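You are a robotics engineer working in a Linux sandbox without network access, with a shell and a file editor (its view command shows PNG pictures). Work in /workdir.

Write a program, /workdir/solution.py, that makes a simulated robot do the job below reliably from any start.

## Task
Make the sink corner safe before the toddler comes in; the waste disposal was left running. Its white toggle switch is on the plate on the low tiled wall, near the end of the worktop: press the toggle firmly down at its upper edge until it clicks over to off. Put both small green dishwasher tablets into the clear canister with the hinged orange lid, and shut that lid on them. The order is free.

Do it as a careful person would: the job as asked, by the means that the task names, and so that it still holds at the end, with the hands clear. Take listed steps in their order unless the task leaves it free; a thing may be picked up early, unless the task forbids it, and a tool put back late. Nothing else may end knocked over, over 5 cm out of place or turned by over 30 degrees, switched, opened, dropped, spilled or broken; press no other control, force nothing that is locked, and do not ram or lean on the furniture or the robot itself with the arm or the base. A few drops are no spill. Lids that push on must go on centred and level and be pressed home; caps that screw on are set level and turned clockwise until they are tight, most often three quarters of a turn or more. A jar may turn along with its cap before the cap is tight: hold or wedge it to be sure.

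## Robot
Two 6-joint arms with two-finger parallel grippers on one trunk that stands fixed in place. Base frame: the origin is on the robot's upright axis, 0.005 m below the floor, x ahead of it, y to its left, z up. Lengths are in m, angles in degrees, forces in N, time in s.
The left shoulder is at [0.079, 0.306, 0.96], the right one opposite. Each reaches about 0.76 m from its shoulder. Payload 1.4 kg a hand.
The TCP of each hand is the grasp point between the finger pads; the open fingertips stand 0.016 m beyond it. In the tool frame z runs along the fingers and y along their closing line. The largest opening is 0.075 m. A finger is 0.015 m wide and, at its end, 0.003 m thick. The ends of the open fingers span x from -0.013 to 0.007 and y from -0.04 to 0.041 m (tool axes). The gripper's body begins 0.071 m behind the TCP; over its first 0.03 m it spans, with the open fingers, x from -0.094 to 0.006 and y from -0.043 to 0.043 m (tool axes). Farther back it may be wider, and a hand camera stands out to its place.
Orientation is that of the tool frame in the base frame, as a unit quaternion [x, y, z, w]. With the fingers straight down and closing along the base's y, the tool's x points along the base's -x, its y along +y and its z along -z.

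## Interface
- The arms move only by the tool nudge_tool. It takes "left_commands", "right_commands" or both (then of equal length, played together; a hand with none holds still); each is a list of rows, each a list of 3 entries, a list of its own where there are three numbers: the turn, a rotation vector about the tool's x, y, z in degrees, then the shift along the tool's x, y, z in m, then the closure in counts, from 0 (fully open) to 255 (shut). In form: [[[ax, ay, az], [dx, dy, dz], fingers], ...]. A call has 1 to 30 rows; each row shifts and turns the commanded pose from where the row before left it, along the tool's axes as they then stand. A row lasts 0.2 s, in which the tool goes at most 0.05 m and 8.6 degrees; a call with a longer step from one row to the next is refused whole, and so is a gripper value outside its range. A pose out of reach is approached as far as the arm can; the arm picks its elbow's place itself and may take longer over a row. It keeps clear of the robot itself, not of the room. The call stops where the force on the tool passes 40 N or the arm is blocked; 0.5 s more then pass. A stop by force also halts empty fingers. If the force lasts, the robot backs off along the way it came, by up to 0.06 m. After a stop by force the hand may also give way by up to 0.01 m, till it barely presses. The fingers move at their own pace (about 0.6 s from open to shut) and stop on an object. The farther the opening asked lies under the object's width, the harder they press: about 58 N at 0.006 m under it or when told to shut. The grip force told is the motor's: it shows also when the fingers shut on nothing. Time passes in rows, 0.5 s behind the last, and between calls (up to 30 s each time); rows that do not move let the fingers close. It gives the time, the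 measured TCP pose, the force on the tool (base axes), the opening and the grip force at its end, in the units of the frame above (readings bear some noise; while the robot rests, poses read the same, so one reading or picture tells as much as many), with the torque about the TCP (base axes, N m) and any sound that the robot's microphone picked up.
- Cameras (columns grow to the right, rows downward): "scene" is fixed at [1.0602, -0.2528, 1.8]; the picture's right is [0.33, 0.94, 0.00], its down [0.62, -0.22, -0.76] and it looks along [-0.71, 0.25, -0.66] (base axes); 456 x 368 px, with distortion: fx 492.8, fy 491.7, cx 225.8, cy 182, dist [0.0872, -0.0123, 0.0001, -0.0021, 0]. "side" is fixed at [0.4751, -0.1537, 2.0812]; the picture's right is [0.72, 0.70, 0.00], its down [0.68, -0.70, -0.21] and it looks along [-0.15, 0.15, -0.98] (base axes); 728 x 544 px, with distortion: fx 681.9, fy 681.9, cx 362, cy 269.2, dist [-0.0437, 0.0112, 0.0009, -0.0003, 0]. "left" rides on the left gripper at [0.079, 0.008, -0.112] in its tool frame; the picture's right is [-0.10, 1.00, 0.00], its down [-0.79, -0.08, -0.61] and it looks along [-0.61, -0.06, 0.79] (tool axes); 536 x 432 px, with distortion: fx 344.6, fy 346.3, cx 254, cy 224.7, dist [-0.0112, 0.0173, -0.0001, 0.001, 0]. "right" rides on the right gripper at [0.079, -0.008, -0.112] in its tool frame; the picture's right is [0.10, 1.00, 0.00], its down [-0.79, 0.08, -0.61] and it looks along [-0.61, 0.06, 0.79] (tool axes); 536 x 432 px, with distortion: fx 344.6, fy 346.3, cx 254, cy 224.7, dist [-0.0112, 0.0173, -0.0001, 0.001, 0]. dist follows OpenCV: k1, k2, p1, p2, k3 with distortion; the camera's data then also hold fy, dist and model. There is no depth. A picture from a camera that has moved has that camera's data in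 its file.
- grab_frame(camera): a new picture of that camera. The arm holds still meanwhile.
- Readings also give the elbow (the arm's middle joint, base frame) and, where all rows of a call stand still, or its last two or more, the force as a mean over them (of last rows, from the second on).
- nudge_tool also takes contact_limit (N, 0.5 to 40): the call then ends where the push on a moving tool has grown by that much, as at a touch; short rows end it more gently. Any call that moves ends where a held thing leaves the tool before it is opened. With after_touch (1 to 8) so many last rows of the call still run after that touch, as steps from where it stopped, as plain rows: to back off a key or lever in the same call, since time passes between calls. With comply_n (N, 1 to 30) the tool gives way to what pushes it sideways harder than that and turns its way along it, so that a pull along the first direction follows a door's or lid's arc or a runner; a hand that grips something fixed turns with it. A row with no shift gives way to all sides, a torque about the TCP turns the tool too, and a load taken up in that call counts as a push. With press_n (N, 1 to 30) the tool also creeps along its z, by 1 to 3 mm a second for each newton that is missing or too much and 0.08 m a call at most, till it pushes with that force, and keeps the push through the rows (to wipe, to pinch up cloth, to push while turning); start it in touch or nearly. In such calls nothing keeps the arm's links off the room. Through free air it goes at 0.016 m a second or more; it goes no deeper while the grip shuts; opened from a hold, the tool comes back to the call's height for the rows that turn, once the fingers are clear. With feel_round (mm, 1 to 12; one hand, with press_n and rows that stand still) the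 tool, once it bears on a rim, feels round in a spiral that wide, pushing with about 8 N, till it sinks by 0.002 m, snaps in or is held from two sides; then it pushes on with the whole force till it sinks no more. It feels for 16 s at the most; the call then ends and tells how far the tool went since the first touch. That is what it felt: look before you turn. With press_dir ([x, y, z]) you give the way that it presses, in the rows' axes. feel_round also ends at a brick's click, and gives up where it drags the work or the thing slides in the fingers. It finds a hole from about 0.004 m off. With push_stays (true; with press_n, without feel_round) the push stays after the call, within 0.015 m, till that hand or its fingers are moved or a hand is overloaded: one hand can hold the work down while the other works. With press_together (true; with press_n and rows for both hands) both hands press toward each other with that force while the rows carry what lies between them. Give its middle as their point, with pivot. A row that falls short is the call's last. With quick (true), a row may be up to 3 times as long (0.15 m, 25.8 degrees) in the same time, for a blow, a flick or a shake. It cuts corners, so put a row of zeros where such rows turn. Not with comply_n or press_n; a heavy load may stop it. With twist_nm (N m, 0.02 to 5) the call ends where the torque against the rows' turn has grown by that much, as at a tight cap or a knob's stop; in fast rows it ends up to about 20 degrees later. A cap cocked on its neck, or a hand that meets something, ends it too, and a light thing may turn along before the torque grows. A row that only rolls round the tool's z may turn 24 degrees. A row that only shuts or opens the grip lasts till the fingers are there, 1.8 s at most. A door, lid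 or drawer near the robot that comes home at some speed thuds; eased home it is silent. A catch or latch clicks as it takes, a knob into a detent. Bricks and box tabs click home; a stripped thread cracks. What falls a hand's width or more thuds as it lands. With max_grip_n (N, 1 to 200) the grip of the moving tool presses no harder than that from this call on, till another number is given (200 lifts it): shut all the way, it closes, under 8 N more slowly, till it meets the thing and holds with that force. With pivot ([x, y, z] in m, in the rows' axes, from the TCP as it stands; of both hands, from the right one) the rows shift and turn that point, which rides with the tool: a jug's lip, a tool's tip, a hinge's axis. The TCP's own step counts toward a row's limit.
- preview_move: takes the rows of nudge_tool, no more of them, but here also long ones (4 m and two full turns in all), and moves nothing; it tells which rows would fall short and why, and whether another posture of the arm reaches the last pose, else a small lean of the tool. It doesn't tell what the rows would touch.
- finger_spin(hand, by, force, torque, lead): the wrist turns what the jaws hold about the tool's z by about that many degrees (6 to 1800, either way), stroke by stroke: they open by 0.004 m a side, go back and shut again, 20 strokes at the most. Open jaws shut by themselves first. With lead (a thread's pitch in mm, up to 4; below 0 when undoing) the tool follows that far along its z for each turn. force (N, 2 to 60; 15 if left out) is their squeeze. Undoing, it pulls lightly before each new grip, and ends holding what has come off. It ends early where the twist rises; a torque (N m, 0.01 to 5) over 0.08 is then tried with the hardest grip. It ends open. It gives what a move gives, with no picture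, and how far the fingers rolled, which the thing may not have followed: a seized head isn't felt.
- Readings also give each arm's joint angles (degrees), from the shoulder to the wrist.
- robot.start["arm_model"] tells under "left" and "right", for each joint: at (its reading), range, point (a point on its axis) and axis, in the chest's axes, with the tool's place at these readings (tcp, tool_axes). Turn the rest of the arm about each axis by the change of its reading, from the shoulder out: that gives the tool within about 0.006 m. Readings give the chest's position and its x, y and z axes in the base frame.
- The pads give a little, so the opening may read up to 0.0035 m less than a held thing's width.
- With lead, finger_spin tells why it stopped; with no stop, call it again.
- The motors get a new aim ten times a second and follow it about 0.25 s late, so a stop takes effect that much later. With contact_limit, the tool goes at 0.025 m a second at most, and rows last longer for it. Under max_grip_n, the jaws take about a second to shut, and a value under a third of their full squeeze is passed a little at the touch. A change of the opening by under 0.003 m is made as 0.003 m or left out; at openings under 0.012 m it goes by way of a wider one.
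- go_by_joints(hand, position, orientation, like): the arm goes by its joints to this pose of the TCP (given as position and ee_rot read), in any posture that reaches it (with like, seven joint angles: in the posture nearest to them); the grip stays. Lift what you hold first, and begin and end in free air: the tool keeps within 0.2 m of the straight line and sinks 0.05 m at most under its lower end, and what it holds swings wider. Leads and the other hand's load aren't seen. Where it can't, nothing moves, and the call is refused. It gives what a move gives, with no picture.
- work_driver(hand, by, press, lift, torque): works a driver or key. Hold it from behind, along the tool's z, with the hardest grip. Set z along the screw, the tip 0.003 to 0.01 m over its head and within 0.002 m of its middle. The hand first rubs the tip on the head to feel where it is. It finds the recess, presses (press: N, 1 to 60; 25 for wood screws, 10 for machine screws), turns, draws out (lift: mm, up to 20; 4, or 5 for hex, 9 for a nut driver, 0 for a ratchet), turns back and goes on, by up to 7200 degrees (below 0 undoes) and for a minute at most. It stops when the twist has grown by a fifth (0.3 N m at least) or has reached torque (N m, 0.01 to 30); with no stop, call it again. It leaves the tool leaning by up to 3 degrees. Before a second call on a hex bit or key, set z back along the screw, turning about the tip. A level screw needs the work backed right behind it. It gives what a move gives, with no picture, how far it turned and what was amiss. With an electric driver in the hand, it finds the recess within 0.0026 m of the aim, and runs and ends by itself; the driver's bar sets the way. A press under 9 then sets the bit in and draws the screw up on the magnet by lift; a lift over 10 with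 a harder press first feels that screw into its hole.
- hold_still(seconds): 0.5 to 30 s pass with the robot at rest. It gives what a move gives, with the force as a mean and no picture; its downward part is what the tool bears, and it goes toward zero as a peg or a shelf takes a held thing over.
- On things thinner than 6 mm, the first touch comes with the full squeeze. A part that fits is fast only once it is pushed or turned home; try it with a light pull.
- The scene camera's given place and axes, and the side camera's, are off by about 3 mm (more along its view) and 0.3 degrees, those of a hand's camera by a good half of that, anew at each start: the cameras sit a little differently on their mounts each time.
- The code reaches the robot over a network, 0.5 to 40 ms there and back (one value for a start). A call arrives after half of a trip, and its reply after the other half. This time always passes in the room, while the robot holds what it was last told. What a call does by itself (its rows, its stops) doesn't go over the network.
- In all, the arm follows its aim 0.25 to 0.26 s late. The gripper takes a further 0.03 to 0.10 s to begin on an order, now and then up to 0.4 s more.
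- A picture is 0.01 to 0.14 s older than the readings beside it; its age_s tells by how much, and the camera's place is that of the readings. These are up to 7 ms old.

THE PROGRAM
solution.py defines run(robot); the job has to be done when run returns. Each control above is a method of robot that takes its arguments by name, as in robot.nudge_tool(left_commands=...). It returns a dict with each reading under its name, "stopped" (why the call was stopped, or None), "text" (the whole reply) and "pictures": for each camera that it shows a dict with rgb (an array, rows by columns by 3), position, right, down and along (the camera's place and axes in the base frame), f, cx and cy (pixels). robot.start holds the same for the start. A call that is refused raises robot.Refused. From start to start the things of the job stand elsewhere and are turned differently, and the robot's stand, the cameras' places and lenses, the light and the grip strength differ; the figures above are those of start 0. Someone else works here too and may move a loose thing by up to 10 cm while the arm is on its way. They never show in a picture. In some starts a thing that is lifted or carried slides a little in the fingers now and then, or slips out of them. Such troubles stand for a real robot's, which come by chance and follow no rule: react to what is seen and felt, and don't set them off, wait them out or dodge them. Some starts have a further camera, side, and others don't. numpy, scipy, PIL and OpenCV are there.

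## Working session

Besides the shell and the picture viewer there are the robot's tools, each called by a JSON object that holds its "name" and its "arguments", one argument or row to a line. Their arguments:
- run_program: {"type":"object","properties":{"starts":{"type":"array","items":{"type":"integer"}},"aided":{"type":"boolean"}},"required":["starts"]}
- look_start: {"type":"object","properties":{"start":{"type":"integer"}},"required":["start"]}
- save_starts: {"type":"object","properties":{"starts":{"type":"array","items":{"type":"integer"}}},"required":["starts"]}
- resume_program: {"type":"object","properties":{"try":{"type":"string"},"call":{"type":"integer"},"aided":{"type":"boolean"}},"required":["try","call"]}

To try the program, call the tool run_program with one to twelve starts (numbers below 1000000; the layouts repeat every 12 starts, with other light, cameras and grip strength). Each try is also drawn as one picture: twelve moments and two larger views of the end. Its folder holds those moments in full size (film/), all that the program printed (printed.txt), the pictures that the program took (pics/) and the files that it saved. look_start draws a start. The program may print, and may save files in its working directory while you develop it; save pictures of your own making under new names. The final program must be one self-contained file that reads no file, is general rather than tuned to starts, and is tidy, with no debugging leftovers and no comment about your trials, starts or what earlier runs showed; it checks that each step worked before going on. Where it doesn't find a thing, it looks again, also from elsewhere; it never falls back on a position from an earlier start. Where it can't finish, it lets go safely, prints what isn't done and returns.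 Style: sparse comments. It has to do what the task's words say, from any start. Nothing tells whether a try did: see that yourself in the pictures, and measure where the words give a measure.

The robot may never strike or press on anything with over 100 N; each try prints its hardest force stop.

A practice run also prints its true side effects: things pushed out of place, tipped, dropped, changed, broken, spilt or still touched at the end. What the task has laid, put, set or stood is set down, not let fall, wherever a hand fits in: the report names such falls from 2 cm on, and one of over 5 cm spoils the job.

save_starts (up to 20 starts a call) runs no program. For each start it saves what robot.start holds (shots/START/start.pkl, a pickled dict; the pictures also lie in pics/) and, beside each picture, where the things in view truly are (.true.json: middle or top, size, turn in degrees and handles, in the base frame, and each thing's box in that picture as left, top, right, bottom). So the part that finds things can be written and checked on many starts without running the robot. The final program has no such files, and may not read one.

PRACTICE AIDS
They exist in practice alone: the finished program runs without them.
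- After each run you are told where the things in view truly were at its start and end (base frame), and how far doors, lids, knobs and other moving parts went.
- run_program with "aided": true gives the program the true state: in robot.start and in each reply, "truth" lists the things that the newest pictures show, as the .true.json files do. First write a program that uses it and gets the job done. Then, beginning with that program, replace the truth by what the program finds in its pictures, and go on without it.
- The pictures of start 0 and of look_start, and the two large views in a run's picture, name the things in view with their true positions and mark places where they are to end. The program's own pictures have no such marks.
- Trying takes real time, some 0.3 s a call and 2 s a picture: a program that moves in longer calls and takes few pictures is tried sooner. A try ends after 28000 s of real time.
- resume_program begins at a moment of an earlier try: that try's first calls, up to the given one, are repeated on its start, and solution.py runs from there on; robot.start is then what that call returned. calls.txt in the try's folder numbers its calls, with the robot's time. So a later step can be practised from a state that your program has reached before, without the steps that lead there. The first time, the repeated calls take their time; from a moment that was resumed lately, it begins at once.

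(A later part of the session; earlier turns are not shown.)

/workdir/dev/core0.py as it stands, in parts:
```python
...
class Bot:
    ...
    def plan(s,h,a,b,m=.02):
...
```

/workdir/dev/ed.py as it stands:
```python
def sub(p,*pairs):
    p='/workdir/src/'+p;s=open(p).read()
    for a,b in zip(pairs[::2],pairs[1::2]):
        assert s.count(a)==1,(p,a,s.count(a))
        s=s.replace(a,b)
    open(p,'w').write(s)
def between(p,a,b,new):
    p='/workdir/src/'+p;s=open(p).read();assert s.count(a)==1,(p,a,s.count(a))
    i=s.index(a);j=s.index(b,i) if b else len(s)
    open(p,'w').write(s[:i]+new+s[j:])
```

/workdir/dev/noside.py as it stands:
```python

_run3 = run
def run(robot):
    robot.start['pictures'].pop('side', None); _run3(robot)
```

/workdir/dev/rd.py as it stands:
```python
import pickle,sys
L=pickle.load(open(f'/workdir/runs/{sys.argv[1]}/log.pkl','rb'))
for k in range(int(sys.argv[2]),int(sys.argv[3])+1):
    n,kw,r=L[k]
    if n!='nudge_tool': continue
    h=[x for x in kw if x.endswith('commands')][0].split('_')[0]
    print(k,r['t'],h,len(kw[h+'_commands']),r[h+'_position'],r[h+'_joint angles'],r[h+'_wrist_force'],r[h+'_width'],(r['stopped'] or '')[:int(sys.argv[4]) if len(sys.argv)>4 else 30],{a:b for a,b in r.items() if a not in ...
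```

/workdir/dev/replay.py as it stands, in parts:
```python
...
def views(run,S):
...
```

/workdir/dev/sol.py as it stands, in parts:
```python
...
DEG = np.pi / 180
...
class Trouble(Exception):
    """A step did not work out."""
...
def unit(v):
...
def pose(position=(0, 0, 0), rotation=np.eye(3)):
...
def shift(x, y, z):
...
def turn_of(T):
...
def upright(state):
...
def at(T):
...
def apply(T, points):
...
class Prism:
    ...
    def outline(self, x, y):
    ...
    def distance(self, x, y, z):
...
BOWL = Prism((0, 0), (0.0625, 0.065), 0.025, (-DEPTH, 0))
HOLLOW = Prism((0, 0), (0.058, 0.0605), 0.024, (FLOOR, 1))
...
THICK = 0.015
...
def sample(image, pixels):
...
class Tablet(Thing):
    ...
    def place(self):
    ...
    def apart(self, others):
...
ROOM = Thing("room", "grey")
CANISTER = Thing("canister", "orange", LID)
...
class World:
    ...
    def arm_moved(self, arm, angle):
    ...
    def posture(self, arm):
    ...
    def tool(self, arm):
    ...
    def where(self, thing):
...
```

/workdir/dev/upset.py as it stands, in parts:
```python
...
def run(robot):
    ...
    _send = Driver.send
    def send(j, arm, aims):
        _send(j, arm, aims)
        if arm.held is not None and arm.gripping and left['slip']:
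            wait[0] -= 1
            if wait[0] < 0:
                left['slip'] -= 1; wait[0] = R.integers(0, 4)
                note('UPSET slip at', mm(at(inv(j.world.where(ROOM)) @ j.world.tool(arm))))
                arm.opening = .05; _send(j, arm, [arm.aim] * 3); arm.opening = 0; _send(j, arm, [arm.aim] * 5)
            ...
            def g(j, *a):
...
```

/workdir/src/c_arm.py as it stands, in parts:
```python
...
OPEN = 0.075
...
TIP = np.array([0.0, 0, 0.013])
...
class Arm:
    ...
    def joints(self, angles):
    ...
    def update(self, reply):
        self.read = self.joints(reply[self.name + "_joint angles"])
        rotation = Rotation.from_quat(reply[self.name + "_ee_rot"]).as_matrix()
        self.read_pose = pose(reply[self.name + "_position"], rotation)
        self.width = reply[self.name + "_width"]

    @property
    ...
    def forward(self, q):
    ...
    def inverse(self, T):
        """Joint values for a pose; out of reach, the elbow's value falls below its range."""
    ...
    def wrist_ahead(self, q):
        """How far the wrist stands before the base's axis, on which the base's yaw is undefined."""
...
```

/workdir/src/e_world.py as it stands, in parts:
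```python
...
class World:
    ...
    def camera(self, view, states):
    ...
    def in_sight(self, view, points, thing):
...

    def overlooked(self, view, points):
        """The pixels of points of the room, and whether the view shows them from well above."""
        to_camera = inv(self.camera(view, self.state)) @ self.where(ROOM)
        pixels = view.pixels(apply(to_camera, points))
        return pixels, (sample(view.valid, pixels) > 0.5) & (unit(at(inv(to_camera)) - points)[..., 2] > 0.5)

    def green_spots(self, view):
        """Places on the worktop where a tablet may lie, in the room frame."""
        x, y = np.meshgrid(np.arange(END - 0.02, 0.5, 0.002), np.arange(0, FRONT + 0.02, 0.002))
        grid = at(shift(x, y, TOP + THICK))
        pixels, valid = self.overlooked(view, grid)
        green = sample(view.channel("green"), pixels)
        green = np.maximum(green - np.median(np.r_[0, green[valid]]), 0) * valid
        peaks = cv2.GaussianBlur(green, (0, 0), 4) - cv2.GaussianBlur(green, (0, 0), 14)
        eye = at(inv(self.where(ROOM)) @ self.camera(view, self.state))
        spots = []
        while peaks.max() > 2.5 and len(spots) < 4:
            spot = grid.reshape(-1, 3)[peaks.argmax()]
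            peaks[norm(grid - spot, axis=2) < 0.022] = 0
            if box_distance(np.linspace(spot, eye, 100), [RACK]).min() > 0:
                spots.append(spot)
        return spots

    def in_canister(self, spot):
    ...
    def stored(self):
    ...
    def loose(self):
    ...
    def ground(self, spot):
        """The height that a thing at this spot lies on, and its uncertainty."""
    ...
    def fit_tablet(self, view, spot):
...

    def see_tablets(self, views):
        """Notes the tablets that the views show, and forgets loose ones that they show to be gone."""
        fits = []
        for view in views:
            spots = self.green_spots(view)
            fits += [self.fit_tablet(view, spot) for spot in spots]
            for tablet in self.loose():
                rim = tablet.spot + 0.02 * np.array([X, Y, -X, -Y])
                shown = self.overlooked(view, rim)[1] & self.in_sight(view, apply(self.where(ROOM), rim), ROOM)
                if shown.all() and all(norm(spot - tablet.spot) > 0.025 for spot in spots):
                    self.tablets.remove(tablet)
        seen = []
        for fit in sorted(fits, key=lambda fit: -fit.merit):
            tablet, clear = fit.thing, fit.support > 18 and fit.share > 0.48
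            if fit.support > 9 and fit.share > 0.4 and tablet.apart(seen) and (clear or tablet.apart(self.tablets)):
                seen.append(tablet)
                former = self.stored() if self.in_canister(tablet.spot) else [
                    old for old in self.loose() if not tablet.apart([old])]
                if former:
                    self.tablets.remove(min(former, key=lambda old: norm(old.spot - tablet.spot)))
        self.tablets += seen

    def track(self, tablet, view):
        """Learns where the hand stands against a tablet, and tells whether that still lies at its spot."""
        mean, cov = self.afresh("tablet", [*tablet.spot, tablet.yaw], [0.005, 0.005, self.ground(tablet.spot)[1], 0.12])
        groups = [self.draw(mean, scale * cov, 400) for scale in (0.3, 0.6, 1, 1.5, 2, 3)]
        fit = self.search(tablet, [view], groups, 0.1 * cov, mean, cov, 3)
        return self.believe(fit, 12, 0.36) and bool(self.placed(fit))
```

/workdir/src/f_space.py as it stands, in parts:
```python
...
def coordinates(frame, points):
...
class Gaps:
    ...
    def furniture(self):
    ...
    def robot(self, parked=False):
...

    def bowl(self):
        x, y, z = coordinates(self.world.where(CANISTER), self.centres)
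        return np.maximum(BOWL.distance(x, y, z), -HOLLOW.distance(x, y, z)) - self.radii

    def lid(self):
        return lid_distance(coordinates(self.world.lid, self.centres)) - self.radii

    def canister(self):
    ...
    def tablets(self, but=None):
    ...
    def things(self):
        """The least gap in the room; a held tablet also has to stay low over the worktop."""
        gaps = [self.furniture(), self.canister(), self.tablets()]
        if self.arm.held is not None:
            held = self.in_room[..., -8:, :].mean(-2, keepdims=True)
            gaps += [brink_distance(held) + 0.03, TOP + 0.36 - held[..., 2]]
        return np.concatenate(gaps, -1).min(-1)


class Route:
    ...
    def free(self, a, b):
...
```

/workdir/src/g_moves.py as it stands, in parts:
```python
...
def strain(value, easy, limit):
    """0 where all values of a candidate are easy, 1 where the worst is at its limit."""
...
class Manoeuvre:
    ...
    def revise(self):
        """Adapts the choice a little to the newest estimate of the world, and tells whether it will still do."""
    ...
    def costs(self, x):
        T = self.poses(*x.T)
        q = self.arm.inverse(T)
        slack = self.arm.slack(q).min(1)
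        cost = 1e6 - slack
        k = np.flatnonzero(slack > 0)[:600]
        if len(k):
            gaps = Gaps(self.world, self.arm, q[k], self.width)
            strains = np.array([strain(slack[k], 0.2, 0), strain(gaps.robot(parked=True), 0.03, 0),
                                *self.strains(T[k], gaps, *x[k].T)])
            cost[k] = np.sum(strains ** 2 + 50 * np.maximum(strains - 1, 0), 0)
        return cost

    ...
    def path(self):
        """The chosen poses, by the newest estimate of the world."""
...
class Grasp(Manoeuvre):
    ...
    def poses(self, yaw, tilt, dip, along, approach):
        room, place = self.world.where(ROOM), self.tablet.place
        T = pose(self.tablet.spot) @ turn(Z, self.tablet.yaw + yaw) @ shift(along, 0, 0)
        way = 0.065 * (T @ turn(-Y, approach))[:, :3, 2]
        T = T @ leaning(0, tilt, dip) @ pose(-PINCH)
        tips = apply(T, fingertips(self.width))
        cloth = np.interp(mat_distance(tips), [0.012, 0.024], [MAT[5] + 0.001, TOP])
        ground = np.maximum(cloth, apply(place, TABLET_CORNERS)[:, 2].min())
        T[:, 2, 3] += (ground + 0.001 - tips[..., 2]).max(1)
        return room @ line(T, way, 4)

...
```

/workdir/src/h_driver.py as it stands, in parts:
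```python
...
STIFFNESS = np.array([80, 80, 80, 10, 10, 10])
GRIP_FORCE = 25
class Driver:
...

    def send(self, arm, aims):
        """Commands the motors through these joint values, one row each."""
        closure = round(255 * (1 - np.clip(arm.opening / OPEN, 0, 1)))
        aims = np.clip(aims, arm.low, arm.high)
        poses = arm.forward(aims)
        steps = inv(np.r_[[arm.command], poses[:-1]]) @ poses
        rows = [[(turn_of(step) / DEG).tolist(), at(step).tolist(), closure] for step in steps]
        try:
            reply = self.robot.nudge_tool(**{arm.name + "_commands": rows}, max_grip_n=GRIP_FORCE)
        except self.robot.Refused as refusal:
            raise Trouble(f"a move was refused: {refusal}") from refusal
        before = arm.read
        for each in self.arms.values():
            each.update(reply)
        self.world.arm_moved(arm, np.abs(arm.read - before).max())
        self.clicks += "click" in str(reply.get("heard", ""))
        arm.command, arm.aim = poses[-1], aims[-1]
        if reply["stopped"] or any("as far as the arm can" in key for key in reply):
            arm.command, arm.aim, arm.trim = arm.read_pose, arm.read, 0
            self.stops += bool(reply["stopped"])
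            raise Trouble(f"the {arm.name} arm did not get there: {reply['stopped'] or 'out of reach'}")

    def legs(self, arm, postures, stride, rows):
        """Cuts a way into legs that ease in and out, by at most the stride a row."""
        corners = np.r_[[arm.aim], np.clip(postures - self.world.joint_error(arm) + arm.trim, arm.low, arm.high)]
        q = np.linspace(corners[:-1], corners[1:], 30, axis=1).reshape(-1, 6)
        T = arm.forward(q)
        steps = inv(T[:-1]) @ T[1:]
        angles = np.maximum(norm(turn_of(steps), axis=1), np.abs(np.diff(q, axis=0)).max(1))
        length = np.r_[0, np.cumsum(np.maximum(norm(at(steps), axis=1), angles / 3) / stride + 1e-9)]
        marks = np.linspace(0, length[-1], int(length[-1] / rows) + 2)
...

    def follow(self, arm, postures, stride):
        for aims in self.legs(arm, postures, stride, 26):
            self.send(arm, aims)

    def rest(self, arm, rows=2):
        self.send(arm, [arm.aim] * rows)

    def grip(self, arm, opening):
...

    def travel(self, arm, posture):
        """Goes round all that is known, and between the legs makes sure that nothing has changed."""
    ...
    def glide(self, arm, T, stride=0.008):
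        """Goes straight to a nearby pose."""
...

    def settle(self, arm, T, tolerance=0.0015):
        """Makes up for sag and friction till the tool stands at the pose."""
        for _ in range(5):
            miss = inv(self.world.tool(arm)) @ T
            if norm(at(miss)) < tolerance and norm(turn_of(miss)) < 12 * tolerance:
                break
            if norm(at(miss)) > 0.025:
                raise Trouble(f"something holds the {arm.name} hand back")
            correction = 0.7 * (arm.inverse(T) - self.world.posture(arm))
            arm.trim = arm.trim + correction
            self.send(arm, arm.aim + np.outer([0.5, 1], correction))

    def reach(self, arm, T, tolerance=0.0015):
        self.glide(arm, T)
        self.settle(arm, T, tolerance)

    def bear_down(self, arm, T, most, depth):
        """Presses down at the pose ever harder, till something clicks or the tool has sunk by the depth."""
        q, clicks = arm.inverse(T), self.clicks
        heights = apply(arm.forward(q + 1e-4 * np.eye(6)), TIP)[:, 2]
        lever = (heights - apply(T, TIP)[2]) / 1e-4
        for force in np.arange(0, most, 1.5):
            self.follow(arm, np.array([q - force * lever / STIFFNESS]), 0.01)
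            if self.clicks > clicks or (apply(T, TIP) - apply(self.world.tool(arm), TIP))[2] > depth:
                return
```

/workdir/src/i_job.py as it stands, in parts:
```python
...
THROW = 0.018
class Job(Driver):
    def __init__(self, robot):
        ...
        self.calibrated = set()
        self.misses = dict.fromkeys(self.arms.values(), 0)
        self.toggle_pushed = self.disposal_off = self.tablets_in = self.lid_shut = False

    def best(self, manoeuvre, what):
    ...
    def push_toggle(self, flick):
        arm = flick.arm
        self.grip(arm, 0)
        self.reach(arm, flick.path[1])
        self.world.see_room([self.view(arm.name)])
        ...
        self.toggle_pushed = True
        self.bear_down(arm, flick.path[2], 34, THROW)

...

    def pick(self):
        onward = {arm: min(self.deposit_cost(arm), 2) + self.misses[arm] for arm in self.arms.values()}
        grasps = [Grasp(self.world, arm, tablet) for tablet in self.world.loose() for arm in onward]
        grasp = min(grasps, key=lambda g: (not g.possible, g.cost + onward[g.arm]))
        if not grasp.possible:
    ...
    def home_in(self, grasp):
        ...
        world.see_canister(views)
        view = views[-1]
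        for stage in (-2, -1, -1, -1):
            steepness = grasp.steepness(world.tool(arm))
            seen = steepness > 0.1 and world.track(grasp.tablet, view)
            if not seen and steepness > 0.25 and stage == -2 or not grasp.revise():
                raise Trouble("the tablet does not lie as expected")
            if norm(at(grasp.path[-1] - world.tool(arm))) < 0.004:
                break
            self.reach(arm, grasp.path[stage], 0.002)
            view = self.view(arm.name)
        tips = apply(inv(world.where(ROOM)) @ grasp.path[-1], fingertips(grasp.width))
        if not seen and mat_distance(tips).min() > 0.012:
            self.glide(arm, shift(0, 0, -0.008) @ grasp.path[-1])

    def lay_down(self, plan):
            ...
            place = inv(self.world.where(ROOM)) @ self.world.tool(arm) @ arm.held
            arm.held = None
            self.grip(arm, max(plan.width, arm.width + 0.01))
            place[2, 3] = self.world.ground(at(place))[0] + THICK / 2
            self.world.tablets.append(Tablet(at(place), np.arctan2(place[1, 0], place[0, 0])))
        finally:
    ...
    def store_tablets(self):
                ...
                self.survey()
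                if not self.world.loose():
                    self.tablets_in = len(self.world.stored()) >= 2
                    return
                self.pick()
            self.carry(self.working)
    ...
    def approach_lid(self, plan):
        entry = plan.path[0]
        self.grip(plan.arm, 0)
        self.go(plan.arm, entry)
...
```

```bash
cd /workdir/dev && cat > /tmp/e1.py <<'E'
from ed import *
sub('c_arm.py','''        self.read = self.joints(reply[self.name + "_joint angles"])
        rotation = Rotation.from_quat(reply[self.name + "_ee_rot"]).as_matrix()
        self.read_pose = pose(reply[self.name + "_position"], rotation)
        self.width = reply[self.name + "_width"]
''','''        position, orientation, angles, self.width = (
            reply[f"{self.name}_{key}"] for key in ("position", "ee_rot", "joint angles", "width"))
        self.reading = dict(position=position, orientation=orientation, like=angles)
        self.read, self.read_pose = self.joints(angles), pose(position, Rotation.from_quat(orientation).as_matrix())

    @property
    def lag(self):
        return norm(at(self.command - self.read_pose))
''')
between('h_driver.py','    def send(self','    def legs(','''    def order(self, arm, control, **arguments):
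        try:
            reply = control(**arguments)
        except self.robot.Refused as refusal:
            raise Trouble(f"a move was refused: {refusal}") from refusal
        before = arm.read
        for each in self.arms.values():
            each.update(reply)
        self.world.arm_moved(arm, np.abs(arm.read - before).max())
        self.clicks += "click" in str(reply.get("heard", ""))
        self.stops += bool(reply["stopped"])
        return reply

    def send(self, arm, aims, **options):
        """Commands the motors through these joint values, one row each."""
        closure = round(255 * (1 - np.clip(arm.opening / OPEN, 0, 1)))
        aims = np.clip(aims, arm.low, arm.high)
        poses = arm.forward(aims)
        steps = inv(np.r_[[arm.command], poses[:-1]]) @ poses
        options[arm.name + "_commands"] = [[(turn_of(T) / DEG).tolist(), at(T).tolist(), closure] for T in steps]
        reply = self.order(arm, self.robot.nudge_tool, max_grip_n=GRIP_FORCE, **options)
        arm.command, arm.aim = poses[-1], aims[-1]
        if reply["stopped"] or any("as far as the arm can" in key for key in reply):
            self.relax(arm)
            raise Trouble(f"the {arm.name} arm did not get there: {reply['stopped'] or 'out of reach'}")

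    def relax(self, arm):
        """Makes the pose at which the arm stands the commanded one."""
        arm.command, arm.aim, arm.trim = arm.read_pose, arm.read, 0
        self.order(arm, self.robot.go_by_joints, hand=arm.name, **arm.reading)

''')
sub('h_driver.py','''    def travel(self''','''    def shut_fingers(self, arm):
        opening = arm.opening
        self.grip(arm, 0)
        if arm.width > 0.0025:
            self.grip(arm, opening or OPEN)
            self.glide(arm, self.world.tool(arm) @ shift(0, 0, -0.05))
            raise Trouble(f"something was between the {arm.name} fingers")

    def travel(self''','''            self.send(arm, aims)
            if norm(at(arm.command - arm.read_pose)) > 0.04:
                self.follow(arm, np.array([world.posture(arm)]), 0.025)
''','''            self.send(arm, aims)
            if arm.lag > 0.04:
                self.stops += 1
                self.send(arm, aims[::-1])
''')
between('h_driver.py','    def settle(self',None,'''    def settle(self, arm, T, tolerance=0.0015):
        """Makes up for sag and friction till the tool stands at the pose, and tells whether it stands free."""
        for _ in range(5):
            miss = inv(self.world.tool(arm)) @ T
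            if norm(at(miss)) < tolerance and norm(turn_of(miss)) < 12 * tolerance:
                break
            if norm(at(miss)) > 0.025:
                raise Trouble(f"something holds the {arm.name} hand back")
            correction = 0.7 * (arm.inverse(T) - self.world.posture(arm))
            arm.trim = arm.trim + correction
            self.send(arm, arm.aim + np.outer([0.5, 1], correction))
            if arm.lag > 0.022:
                arm.trim = 0
                self.glide(arm, T)
                return False
        return True

    def reach(self, arm, T, tolerance=0.0015):
        self.glide(arm, T)
        return self.settle(arm, T, tolerance)

    def bear_down(self, arm, T, most, depth):
        """Presses down at the pose ever harder, till something clicks or the tool has sunk by the depth.

        The joints are wound up so that the push stays upright; before that counts as a block, press_n takes over.
        """
        q, clicks = arm.inverse(T), self.clicks
        heights = apply(arm.forward(q + 1e-4 * np.eye(6)), TIP)[:, 2]
        give = (apply(T, TIP)[2] - heights) / 1e-4 / STIFFNESS
        for force in np.arange(0, most, 1.5):
            wound_up = norm(turn_of(inv(T) @ arm.command)) > 28 * DEG
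            if wound_up:
                self.send(arm, [arm.aim] * 8, press_n=float(force), press_dir=(-T[2, :3]).tolist())
            else:
                self.follow(arm, np.array([q + force * give]), 0.01)
            if self.clicks > clicks or (apply(T, TIP) - apply(self.world.tool(arm), TIP))[2] > depth:
                break
        if wound_up:
            self.relax(arm)
''')
sub('f_space.py','''    def bowl(self):
        x, y, z = coordinates(self.world.where(CANISTER), self.centres)
        return np.maximum(BOWL.distance(x, y, z), -HOLLOW.distance(x, y, z)) - self.radii
''','''    def bowl(self):
        return BOWL.distance(*coordinates(self.world.where(CANISTER), self.centres)) - self.radii
''')
sub('g_moves.py','''strain(gaps.robot(parked=True), 0.03, 0),
                                *self''','''strain(gaps.robot(parked=True), 0.03, 0),
                                strain(self.arm.wrist_ahead(q[k]), 0.1, 0.06), *self''')
sub('i_job.py','flick.path[2], 34, THROW','flick.path[2], 30, THROW','''        self.grip(arm, 0)
        self.reach(arm, flick''','''        self.shut_fingers(arm)
        self.reach(arm, flick''','self.grip(plan.arm, 0)','self.shut_fingers(plan.arm)')
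E
python3 /tmp/e1.py 2>&1 || PYTHONPATH=. python3 /tmp/e1.py
```

```text
Traceback (most recent call last):
  File "/tmp/e1.py", line 1, in <module>
    from ed import *
ModuleNotFoundError: No module named 'ed'
```

```bash
cd /workdir/dev && cat > /tmp/e2.py <<'E'
from ed import *
sub('f_space.py','''    def lid(self):''','''    def walls(self):
        hollow = HOLLOW.distance(*coordinates(self.world.where(CANISTER), self.centres))
        return np.maximum(self.bowl(), -hollow - self.radii)

    def lid(self):''','gaps = [self.furniture(), self.canister(), self.tablets()]','gaps = [self.furniture(), self.walls(), self.lid(), self.tablets()]')
sub('g_moves.py','(ground + 0.001 - tips','(ground + 0.003 - tips')
between('e_world.py','    def see_tablets(self','    def track(','''    def forget_tablets(self, view, spots):
        for tablet in self.loose():
            rim = tablet.spot + 0.02 * np.array([X, Y, -X, -Y])
            shown = self.overlooked(view, rim)[1] & self.in_sight(view, apply(self.where(ROOM), rim), ROOM)
            if shown.all() and all(norm(spot - tablet.spot) > 0.025 for spot in spots):
                self.tablets.remove(tablet)

    def ambiguous(self, view, spot):
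        """Whether what seems to lie behind the canister may as well lie higher up within it."""
        ray = self.eye(view) - spot
        x, y, _ = apply(inv(upright(self["canister"])), np.linspace(spot, spot + 0.03 * ray / ray[2], 8)).T
        return not self.in_canister(spot) and HOLLOW.outline(x, y).min() < -0.005

    def see_tablets(self, views):
        """Notes the tablets that the views show; those in the canister are counted in one view alone."""
        sightings = []
        for view in views:
            spots = self.green_spots(view)
            self.forget_tablets(view, spots)
            sightings += [(self.fit_tablet(view, spot), view) for spot in spots]
        seen, counting = [], None
        for fit, view in sorted(sightings, key=lambda sighting: -sighting[0].merit):
            tablet = fit.thing
            support, share = (9, 0.4) if tablet.apart(self.tablets) else (18, 0.48)
            if fit.support < support or fit.share < share or not tablet.apart(seen) or self.ambiguous(view, tablet.spot):
                continue
            if not self.in_canister(tablet.spot):
                former = [old for old in self.loose() if not tablet.apart([old])]
            elif counting in (None, view):
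                former, counting = self.stored(), view
            else:
                continue
            seen.append(tablet)
            if former:
                self.tablets.remove(min(former, key=lambda old: norm(old.spot - tablet.spot)))
        self.tablets += seen

''')
sub('e_world.py','''    def overlooked(self, view, points):
        """The pixels of points of the room, and whether the view shows them from well above."""
        to_camera = inv(self.camera(view, self.state)) @ self.where(ROOM)
        pixels = view.pixels(apply(to_camera, points))
        return pixels, (sample(view.valid, pixels) > 0.5) & (unit(at(inv(to_camera)) - points)[..., 2] > 0.5)
''','''    def eye(self, view):
        return at(inv(self.where(ROOM)) @ self.camera(view, self.state))

    def overlooked(self, view, points):
        """The pixels of points of the room, and whether the view shows them from well above."""
        pixels = view.pixels(apply(inv(self.camera(view, self.state)) @ self.where(ROOM), points))
        return pixels, (sample(view.valid, pixels) > 0.5) & (unit(self.eye(view) - points)[..., 2] > 0.5)
''','''        eye = at(inv(self.where(ROOM)) @ self.camera(view, self.state))
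        spots = []''','''        spots = []''','np.linspace(spot, eye, 100)','np.linspace(spot, self.eye(view), 100)')
sub('i_job.py','''        self.misses = dict.fromkeys(self.arms.values(), 0)
''','''        self.misses = dict.fromkeys(self.arms.values(), 0)
        self.mirages = []
''','''    def pick(self):''','''    def doubt(self, tablet):
        """How often a close look has found nothing at the tablet's spot."""
        return sum(not tablet.apart([mirage]) for mirage in self.mirages)

    def pick(self):''','g.cost + onward[g.arm]))','g.cost + onward[g.arm] + 3 * self.doubt(g.tablet)))',
'''            if not seen and steepness > 0.25 and stage == -2 or not grasp.revise():
                raise Trouble("the tablet does not lie as expected")
            if norm(at(grasp.path[-1] - world.tool(arm))) < 0.004:
                break
            self.reach(arm, grasp.path[stage], 0.002)
            view = self.view(arm.name)
''','''            if not seen and steepness > 0.25 and stage == -2:
                world.tablets.remove(grasp.tablet)
                self.mirages.append(grasp.tablet)
                raise Trouble("the tablet is not where it was seen")
            if not grasp.revise():
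                raise Trouble("the tablet does not lie as expected")
            if norm(at(grasp.path[-1] - world.tool(arm))) < (0.004 if free else 0.009):
                break
            free = self.reach(arm, grasp.path[stage], 0.002)
            view = self.view(arm.name)
''','''        view = views[-1]
''','''        view, free = views[-1], True
''','shift(0, 0, -0.008) @ grasp.path[-1]','shift(0, 0, -0.01) @ grasp.path[-1]',
'''            arm.held = None
            self.grip(arm, max(plan.width, arm.width + 0.01))
            place[2, 3] = self.world.ground(at(place))[0] + THICK / 2
''','''            fall = place[2, 3] - THICK / 2 - self.world.ground(at(place))[0]
            if fall > 0.043:
                raise Trouble("the hand does not get down far enough")
            arm.held = None
            self.grip(arm, max(plan.width, arm.width + 0.01))
            place[2, 3] -= fall
''','''                if not self.world.loose():
                    self.tablets_in = len(self.world.stored()) >= 2
                    return
''','''                self.tablets_in = len(self.world.stored()) >= 2 and all(map(self.doubt, self.world.loose()))
                if self.tablets_in or not self.world.loose():
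                    return
''')
E
PYTHONPATH=. python3 /tmp/e2.py && sed -i 's/def send(j, arm, aims):/def send(j, arm, aims, **o):/; s/        _send(j, arm, aims)$/        _send(j, arm, aims, **o)/' upset.py && cd .. && python3 dev/build.py shim.py watch.py noside.py
```

```text
(no output)
```

{"name": "run_program", "arguments": {
  "starts": [1200,1201,1202,1205]
}}

```text
start 1200: the program ran to its end; ended at 336 s after 215 calls; force stops 0; side effects: none; picture: runs/021_start1200/film.png
truly, at the start (base frame, m): disposal switch middle [0.476, -0.261, 1.027], turned to 40.0 degrees (shut 0.0, open 40.0); dishwasher tablet middle [0.588, 0.18, 0.916], turned 57.0 degrees; vacuum canister middle [0.454, 0.03, 0.957], turned 20.0 degrees; dishwasher tablet middle [0.514, 0.233, 0.916], turned -48.0 degrees; vacuum canister lid middle [0.424, 0.112, 1.066], turned to 100.0 degrees (shut 0.0, open 100.0); dishwasher start button middle [0.398, 0.263, 0.784], slid to -0.0 (shut 0.0, open 0.002); vacuum canister pump middle [0.399, 0.18, 1.041], slid to -0.0 (shut 0.0, open 0.03); dishwasher program dial middle [0.676, 0.275, 0.79], turned to 0.0 degrees (shut 0.0, open 240.0); vacuum canister release button middle [0.454, 0.136, 1.094], slid to -0.0 (shut 0.0, open 0.004); vacuum indicator peg middle [0.385, 0.114, 1.094], slid to -0.0 (shut 0.0, open 0.01); drying mat middle [0.51, 0.042, 0.911], its own corners [[0.694, -0.065, 0.913], [0.7, 0.124, 0.913], [0.337, 0.144, 0.911], [0.325, -0.045, 0.911]], 96% lying open; tea box middle [-0.19, -0.539, 0.863], turned -178.0 degrees
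truly, at the end (base frame, m): disposal switch middle [0.476, -0.261, 1.019], turned to -0.0 degrees (shut 0.0, open 40.0); dishwasher tablet middle [0.497, 0.01, 0.932], turned 93.0 degrees; vacuum canister middle [0.455, 0.029, 0.957], turned 20.0 degrees; dishwasher tablet middle [0.457, 0.009, 0.926], turned 13.0 degrees; vacuum canister lid middle [0.456, 0.026, 1.011], turned to -0.0 degrees (shut 0.0, open 100.0); vacuum indicator peg middle [0.432, -0.014, 1.021], slid to -0.0 (shut 0.0, open 0.01); vacuum canister pump middle [0.451, 0.038, 1.087], slid to -0.0 (shut 0.0, open 0.03); vacuum canister release button middle [0.5, 0.011, 1.018], slid to -0.0 (shut 0.0, open 0.004); drying mat middle [0.51, 0.042, 0.911], its own corners [[0.693, -0.072, 0.913], [0.701, 0.127, 0.913], [0.337, 0.144, 0.911], [0.325, -0.045, 0.911]], 97% lying open; pacifier middle [0.657, 0.007, 0.933], turned 89.0 degrees; bottle nipple middle [0.68, -0.172, 0.936], turned 91.0 degrees; plastic cup middle [0.775, -0.08, 1.004], turned 91.0 degrees; pill bottle middle [0.39, -0.387, 1.358], turned 106.0 degrees; shelf riser middle [0.403, -0.429, 1.223], turned 91.0 degrees; pill bottle middle [0.436, -0.387, 1.366], turned 112.0 degrees; travel tumbler middle [0.543, -0.448, 1.218], turned 91.0 degrees
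truly, parts that move: disposal switch turns from 0 (shut) to 40 (open) degrees: 40 at the start, -0 to 40 on the way, -0 at the end; vacuum canister lid turns from 0 (shut) to 100 (open) degrees: 100 at the start, -0 to 100 on the way, -0 at the end; dishwasher start button slides from 0 (shut) to 2 (open) mm: -0 at the start, -0 to -0 on the way, -0 at the end; vacuum canister pump slides from 0 (shut) to 30 (open) mm: -0 at the start, -0 to -0 on the way, -0 at the end; dishwasher program dial turns from 0 (shut) to 240 (open) degrees: 0 at the start, 0 to 0 on the way, 0 at the end; vacuum canister release button slides from 0 (shut) to 4 (open) mm: -0 at the start, -0 to -0 on the way, -0 at the end; vacuum indicator peg slides from 0 (shut) to 10 (open) mm: -0 at the start, -0 to -0 on the way, -0 at the end; dishwasher power button slides from 0 (shut) to 2 (open) mm: -0 at the start, -0 to -0 on the way, -0 at the end
   heard 73 click
   heard 198 thud

start 1201: the program ran to its end; ended at 325 s after 222 calls; force stops 1, the hardest at 40 N; side effects: none; picture: runs/021_start1201/film.png
truly, at the start (base frame, m): disposal switch middle [0.772, -0.047, 1.033], turned to 40.0 degrees (shut 0.0, open 40.0); dishwasher tablet middle [0.472, 0.307, 0.922], turned -165.0 degrees; vacuum canister middle [0.521, 0.079, 0.964], turned -47.0 degrees; dishwasher tablet middle [0.328, 0.228, 0.922], turned 80.0 degrees; vacuum canister lid middle [0.583, 0.138, 1.075], turned to 100.0 degrees (shut 0.0, open 100.0); dishwasher start button middle [0.328, 0.242, 0.79], slid to -0.0 (shut 0.0, open 0.002); dishwasher program dial middle [0.503, 0.458, 0.796], turned to 0.0 degrees (shut 0.0, open 240.0); drying mat middle [0.57, 0.17, 0.918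], its own corners [[0.772, 0.243, 0.919], [0.619, 0.37, 0.919], [0.384, 0.11, 0.917], [0.527, -0.014, 0.917]], 93% lying open; pacifier middle [0.693, 0.261, 0.939], turned 163.0 degrees; vacuum canister pump middle [0.636, 0.188, 1.05], slid to -0.0 (shut 0.0, open 0.03)
truly, at the end (base frame, m): disposal switch middle [0.772, -0.047, 1.025], turned to -0.0 degrees (shut 0.0, open 40.0); dishwasher tablet middle [0.519, 0.066, 0.933], turned 142.0 degrees; vacuum canister middle [0.521, 0.078, 0.964], turned -47.0 degrees; dishwasher tablet middle [0.535, 0.094, 0.939], turned 148.0 degrees; vacuum canister lid middle [0.518, 0.076, 1.018], turned to -0.0 degrees (shut 0.0, open 100.0); vacuum indicator peg middle [0.471, 0.081, 1.027], slid to -0.0 (shut 0.0, open 0.01); vacuum canister pump middle [0.525, 0.083, 1.094], slid to -0.0 (shut 0.0, open 0.03); drying mat middle [0.57, 0.17, 0.918], its own corners [[0.772, 0.243, 0.919], [0.619, 0.37, 0.919], [0.384, 0.109, 0.917], [0.527, -0.015, 0.917]], 93% lying open; vacuum canister release button middle [0.521, 0.029, 1.024], slid to -0.0 (shut 0.0, open 0.004); dishwasher program dial middle [0.503, 0.458, 0.796], turned to 0.0 degrees (shut 0.0, open 240.0); pacifier middle [0.693, 0.261, 0.939], turned 163.0 degrees
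truly, parts that move: disposal switch turns from 0 (shut) to 40 (open) degrees: 40 at the start, -0 to 40 on the way, -0 at the end; vacuum canister lid turns from 0 (shut) to 100 (open) degrees: 100 at the start, -0 to 100 on the way, -0 at the end; dishwasher start button slides from 0 (shut) to 2 (open) mm: -0 at the start, -0 to -0 on the way, -0 at the end; dishwasher program dial turns from 0 (shut) to 240 (open) degrees: 0 at the start, 0 to 0 on the way, 0 at the end; vacuum canister pump slides from 0 (shut) to 30 (open) mm: -0 at the start, -0 to -0 on the way, -0 at the end; dishwasher power button slides from 0 (shut) to 2 (open) mm: -0 at the start, -0 to -0 on the way, -0 at the end; vacuum indicator peg slides from 0 (shut) to 10 (open) mm: -0 at the start, -0 to -0 on the way, -0 at the end; vacuum canister release button slides from 0 (shut) to 4 (open) mm: -0 at the start, -0 to -0 on the way, -0 at the end
   heard 75 click
push_toggle: the right arm did not get there: stopped in row 6 (right hand): the force on the tool passed its limit at 40 N (the readings are from after the stop); the commanded pose is now the measured one
   heard 200 thud

start 1202: the program ran to its end; ended at 373 s after 230 calls; force stops 0; side effects: none; picture: runs/021_start1202/film.png
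truly, at the start (base frame, m): disposal switch middle [0.77, -0.394, 1.033], turned to 40.0 degrees (shut 0.0, open 40.0); dishwasher tablet middle [0.601, 0.136, 0.922], turned 21.0 degrees; vacuum canister middle [0.587, -0.134, 0.963], turned 33.0 degrees; dishwasher tablet middle [0.49, -0.054, 0.922], turned 129.0 degrees; vacuum canister lid middle [0.539, -0.061, 1.072], turned to 100.0 degrees (shut 0.0, open 100.0); dishwasher program dial middle [0.581, 0.146, 0.796], turned to 0.0 degrees (shut 0.0, open 240.0); drying mat middle [0.608, -0.143, 0.917], its own corners [[0.819, -0.11, 0.92], [0.702, 0.045, 0.919], [0.401, -0.176, 0.917], [0.527, -0.333, 0.917]], 100% lying open; vacuum canister pump middle [0.5, 0.0, 1.046], slid to -0.0 (shut 0.0, open 0.03); vacuum indicator peg middle [0.501, -0.068, 1.1], slid to -0.0 (shut 0.0, open 0.01); vacuum canister release button middle [0.563, -0.031, 1.1], slid to -0.0 (shut 0.0, open 0.004)
truly, at the end (base frame, m): disposal switch middle [0.77, -0.394, 1.025], turned to -0.0 degrees (shut 0.0, open 40.0); dishwasher tablet middle [0.605, -0.143, 0.932], turned 21.0 degrees; vacuum canister middle [0.587, -0.135, 0.963], turned 33.0 degrees; dishwasher tablet middle [0.589, -0.124, 0.938], turned -156.0 degrees; vacuum canister lid middle [0.589, -0.137, 1.017], turned to -0.0 degrees (shut 0.0, open 100.0); vacuum indicator peg middle [0.575, -0.182, 1.027], slid to -0.0 (shut 0.0, open 0.01); vacuum canister pump middle [0.582, -0.127, 1.093], slid to -0.0 (shut 0.0, open 0.03); vacuum canister release button middle [0.635, -0.143, 1.024], slid to -0.0 (shut 0.0, open 0.004); drying mat middle [0.608, -0.143, 0.917], its own corners [[0.819, -0.11, 0.92], [0.702, 0.045, 0.919], [0.401, -0.176, 0.917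], [0.527, -0.333, 0.917]], 100% lying open; dishwasher program dial middle [0.581, 0.146, 0.796], turned to 0.0 degrees (shut 0.0, open 240.0)
truly, parts that move: disposal switch turns from 0 (shut) to 40 (open) degrees: 40 at the start, -0 to 40 on the way, -0 at the end; vacuum canister lid turns from 0 (shut) to 100 (open) degrees: 100 at the start, -0 to 100 on the way, -0 at the end; dishwasher program dial turns from 0 (shut) to 240 (open) degrees: 0 at the start, 0 to 0 on the way, 0 at the end; vacuum canister pump slides from 0 (shut) to 30 (open) mm: -0 at the start, -0 to -0 on the way, -0 at the end; vacuum indicator peg slides from 0 (shut) to 10 (open) mm: -0 at the start, -0 to -0 on the way, -0 at the end; vacuum canister release button slides from 0 (shut) to 4 (open) mm: -0 at the start, -0 to -0 on the way, -0 at the end
   heard 72 click
   heard 214 thud

start 1205: the program ran to its end; ended at 461 s after 309 calls; force stops 0; side effects: none; picture: runs/021_start1205/film.png
truly, at the start (base frame, m): disposal switch middle [0.551, -0.308, 1.027], turned to 40.0 degrees (shut 0.0, open 40.0); dishwasher tablet middle [0.654, 0.191, 0.915], turned 33.0 degrees; vacuum canister middle [0.552, -0.095, 0.955], turned 82.0 degrees; dishwasher tablet middle [0.571, 0.15, 0.915], turned 12.0 degrees; vacuum canister lid middle [0.465, -0.087, 1.065], turned to 100.0 degrees (shut 0.0, open 100.0); dishwasher start button middle [0.415, 0.204, 0.783], slid to -0.0 (shut 0.0, open 0.002); vacuum canister pump middle [0.394, -0.076, 1.04], slid to -0.0 (shut 0.0, open 0.03); vacuum indicator peg middle [0.446, -0.122, 1.092], slid to -0.0 (shut 0.0, open 0.01); dishwasher program dial middle [0.69, 0.246, 0.789], turned to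 0.0 degrees (shut 0.0, open 240.0); vacuum canister release button middle [0.458, -0.051, 1.095], slid to -0.0 (shut 0.0, open 0.004); drying mat middle [0.559, -0.013, 0.911], its own corners [[0.75, -0.099, 0.913], [0.739, 0.095, 0.912], [0.363, 0.061, 0.91], [0.408, -0.135, 0.911]], 96% lying open; dishwasher power button middle [0.748, 0.244, 0.783], slid to -0.0 (shut 0.0, open 0.002); bottle nipple middle [0.744, -0.197, 0.935], turned 97.0 degrees; pacifier middle [0.699, -0.027, 0.93], turned 91.0 degrees
truly, at the end (base frame, m): disposal switch middle [0.551, -0.308, 1.018], turned to -0.0 degrees (shut 0.0, open 40.0); dishwasher tablet middle [0.587, -0.101, 0.939], turned 70.0 degrees; vacuum canister middle [0.552, -0.095, 0.955], turned 82.0 degrees; dishwasher tablet middle [0.571, -0.102, 0.926], turned 58.0 degrees; vacuum canister lid middle [0.555, -0.098, 1.01], turned to -0.0 degrees (shut 0.0, open 100.0); vacuum canister pump middle [0.544, -0.1, 1.085], slid to -0.0 (shut 0.0, open 0.03); pill bottle middle [0.48, -0.443, 1.357], turned 112.0 degrees; shelf riser middle [0.497, -0.484, 1.222], turned 97.0 degrees; pill bottle middle [0.525, -0.438, 1.365], turned 118.0 degrees; pill bottle cap middle [0.48, -0.443, 1.395], turned 112.0 degrees; vacuum indicator peg middle [0.58, -0.138, 1.017], slid to -0.0 (shut 0.0, open 0.01); medicine basket middle [0.497, -0.484, 1.384], turned 97.0 degrees; pill bottle middle [0.482, -0.49, 1.375], turned 97.0 degrees; pill bottle cap middle [0.525, -0.438, 1.41], turned 118.0 degrees; pill bottle middle [0.526, -0.485, 1.36], turned 122.0 degrees; vacuum canister release button middle [0.59, -0.067, 1.018], slid to -0.0 (shut 0.0, open 0.004)
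truly, parts that move: disposal switch turns from 0 (shut) to 40 (open) degrees: 40 at the start, -0 to 40 on the way, -0 at the end; vacuum canister lid turns from 0 (shut) to 100 (open) degrees: 100 at the start, -0 to 100 on the way, -0 at the end; dishwasher start button slides from 0 (shut) to 2 (open) mm: -0 at the start, -0 to -0 on the way, -0 at the end; vacuum canister pump slides from 0 (shut) to 30 (open) mm: -0 at the start, -0 to -0 on the way, -0 at the end; vacuum indicator peg slides from 0 (shut) to 10 (open) mm: -0 at the start, -0 to -0 on the way, -0 at the end; dishwasher program dial turns from 0 (shut) to 240 (open) degrees: 0 at the start, 0 to 0 on the way, 0 at the end; vacuum canister release button slides from 0 (shut) to 4 (open) mm: -0 at the start, -0 to -0 on the way, -0 at the end; dishwasher power button slides from 0 (shut) to 2 (open) mm: -0 at the start, -0 to -0 on the way, -0 at the end
   heard 64 click
   heard 287 thud
```

```bash
cd /workdir; python3 dev/rd.py 021_start1202 62 80 | cut -c1-150;  python3 dev/rd.py 021_start1201 66 82 | cut -c1-150; grep -h "toggle \|Flick right" runs/021*/notes.txt | cut -c1-120; grep -c go_by runs/021*/calls.txt; cat dev/chk.py
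```

```text
62 104.5 right 6 [0.7623, -0.3942, 1.0409] [-5.7, 52.3, 0.0, 49.5, 4.4, 85.3, -60.3] [-7.1, -0.2, 1.6] 0.0  {}
63 106.3 right 6 [0.7623, -0.3938, 1.0402] [-5.7, 52.4, 0.0, 49.3, 4.7, 85.3, -60.2] [-2.7, 0.6, 3.3] 0.0  {}
64 108.0 right 6 [0.7625, -0.394, 1.0392] [-5.6, 52.5, 0.0, 49.4, 4.6, 85.3, -60.3] [0.2, -0.3, 7.4] 0.0  {}
65 109.7 right 6 [0.7621, -0.3945, 1.0379] [-5.7, 52.3, 0.0, 50.1, 4.1, 85.2, -60.5] [3.9, -0.6, 10.1] 0.0  {}
66 111.5 right 6 [0.7615, -0.394, 1.0362] [-5.7, 52.6, 0.0, 49.2, 5.5, 85.2, -60.4] [-0.3, 0.5, 9.5] 0.0  {}
67 113.2 right 6 [0.7614, -0.3938, 1.0349] [-5.7, 52.6, 0.0, 49.5, 5.3, 85.2, -60.4] [-5.9, -0.2, 8.3] 0.0  {}
68 114.9 right 6 [0.7614, -0.3941, 1.0343] [-5.7, 52.3, 0.0, 50.4, 4.3, 85.2, -60.5] [2.9, -0.3, 13.8] 0.0  {}
69 117.0 right 8 [0.7612, -0.3941, 1.0337] [-5.7, 51.7, 0.0, 52.7, 1.5, 85.1, -60.5] [2.5, -0.2, 12.9] 0.0  {}
70 119.2 right 8 [0.7604, -0.3933, 1.0316] [-5.7, 50.5, 0.0, 57.2, -3.9, 85.0, -60.6] [4.5, -1.1, 13.9] 0.0  {}
71 121.3 right 8 [0.7595, -0.3927, 1.0276] [-5.6, 49.7, 0.0, 61.7, -9.9, 85.1, -60.6] [5.4, -1.0, 13.8] 0.0  {}
72 123.4 right 8 [0.7558, -0.3903, 1.0234] [-5.5, 48.6, 0.0, 66.6, -15.7, 85.0, -60.8] [6.0, -0.5, 14.3] 0.0  {'heard': 'click'}
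74 129.4 right 23 [0.7589, -0.3929, 1.066] [-5.7, 52.3, 0.0, 43.3, 11.4, 84.9, -60.2] [-8.4, 1.8, -2.8] 0.0  {}
75 133.9 right 20 [0.7153, -0.3931, 1.0664] [-6.1, 38.8, 0.0, 65.4, 4.2, 84.7, -60.2] [-1.1, 1.5, 0.0] 0.0  {}
76 135.5 right 3 [0.7152, -0.3931, 1.067] [-6.2, 38.8, 0.0, 65.3, 4.3, 84.4, -60.2] [4.5, -1.1, 0.5] 0.0749  {}
80 143.5 right 10 [0.7208, -0.3086, 1.1741] [3.7, 36.7, 0.0, 56.4, 0.8, 96.3, -49.4] [-1.2, -0.2, -2.3] 0.0749  {}
66 98.6 right 2 [0.7547, -0.0472, 1.0681] [25.0, 61.8, 0.0, 40.8, -14.1, 100.9, -50.6] [0.0, 0.6, -1.9] 0.0  {}
67 99.5 right 2 [0.754, -0.0475, 1.0701] [25.1, 61.7, 0.0, 40.5, -13.6, 101.3, -50.6] [-0.2, -0.5, -2.3] 0.0  {}
68 100.5 right 2 [0.7536, -0.0462, 1.0738] [25.2, 61.7, 0.0, 40.0, -13.4, 101.3, -50.6] [-4.9, -2.8, -1.9] 0.0  {}
69 102.2 right 6 [0.7541, -0.0455, 1.0623] [25.3, 61.8, 0.0, 43.1, -17.6, 101.3, -50.6] [7.7, 3.6, 1.6] 0.0  {}
70 103.9 right 6 [0.7539, -0.0467, 1.0606] [25.1, 61.6, 0.0, 44.2, -18.6, 101.1, -50.5] [-0.7, 0.7, 0.4] 0.0  {}
71 105.6 right 6 [0.7539, -0.046, 1.0593] [25.2, 61.6, 0.0, 43.7, -17.5, 101.1, -50.4] [0.5, 0.5, 1.7] 0.0  {}
72 107.3 right 6 [0.7535, -0.0457, 1.0577] [25.2, 61.5, 0.0, 44.3, -18.1, 101.0, -50.5] [3.4, 0.7, 4.2] 0.0  {}
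73 109.0 right 6 [0.753, -0.0451, 1.0562] [25.2, 61.4, 0.0, 45.0, -18.6, 100.9, -50.5] [2.1, 0.4, 4.0] 0.0  {}
74 110.7 right 6 [0.7529, -0.0446, 1.0543] [25.3, 61.5, 0.0, 44.7, -17.8, 100.9, -50.5] [-5.3, -2.0, 7.1] 0.0  {}
75 112.4 right 6 [0.752, -0.0454, 1.0559] [25.3, 61.1, 0.0, 44.7, -16.9, 101.0, -50.9] [-1.7, -1.3, 0.7] 0.0 stopped in row 6 (right hand): {'heard': 
77 115.0 right 7 [0.7523, -0.0461, 1.079] [25.2, 60.9, 0.0, 40.7, -13.9, 101.0, -50.9] [-6.9, -3.0, -0.9] 0.0  {'stops so far': '1, the hardest at 40 
78 120.5 right 25 [0.7086, -0.0593, 1.0621] [25.9, 46.6, 0.0, 69.6, -27.0, 101.6, -50.9] [10.9, 4.7, -0.2] 0.0  {'stops so far': '1, the hardest at 40
79 122.1 right 3 [0.7081, -0.0596, 1.0624] [26.0, 46.6, 0.0, 69.6, -26.9, 102.1, -50.9] [5.0, 1.6, -0.8] 0.0749  {'stops so far': '1, the hardest at 4
 52    92 plan Flick right 0.0 [2.3, 0.862, 0.099, 0.007] [0. 0. 0. 0. 0. 0. 0.]
 58    99 toggle -0.32
 77   134 toggle 0.18
 45    68 plan Flick right 0.6 [1.587, 0.11, -0.895, 0.005] [0.4 0.4 0.  0.1 0.2 0.5 0. ]
 57    82 toggle -0.31
 80   122 toggle 0.29
 44    74 plan Flick right 0.0 [1.875, -0.128, -1.083, 0.006] [0.  0.  0.1 0.  0.1 0.2 0. ]
 53    86 toggle -0.17
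 77   136 toggle 0.20
 45    67 plan Flick right 0.5 [1.8, 0.477, -0.201, 0.006] [0.  0.6 0.  0.3 0.1 0.3 0. ]
 55    80 toggle -0.26
 68   103 toggle 0.19
runs/021_start1200/calls.txt:0
runs/021_start1201/calls.txt:1
runs/021_start1202/calls.txt:1
runs/021_start1205/calls.txt:0
import pickle,sys,glob,numpy as np
for run in sorted(sum([glob.glob(f'/workdir/runs/{a}*') for a in sys.argv[1:]],[])):
    L=pickle.load(open(f'{run}/log.pkl','rb'));last={};lk={};out=[];tabs='';can=None
    for k,(n,kw,d) in enumerate(L):
        for o in d.get('truth',[]):
            if o['name'] in('vacuum canister','pacifier','bottle nipple'):
                c=np.r_[np.array(o['centre'])*1e3,o['yaw']];nm=o['name']
                if nm in last and np.abs(c-last[nm]).max()>2.5: out.append(f"{lk[nm]}-{k} {nm[-8:]} {(c-last[nm]).round().astype(int).tolist()}");last[nm]=c
                last.setdefault(nm,c);lk[nm]=k
        t=[o for o in d.get('truth',[]) if o['name']=='dishwasher tablet']
        if len(t)==2: tabs=f"{k}: "+str([(np.array(o['centre'])*1e3-last['vacuum canister'][:3]).round().astype(int).tolist() for o in t])
    print(run.split('/')[-1],tabs,'; '.join(out))
```

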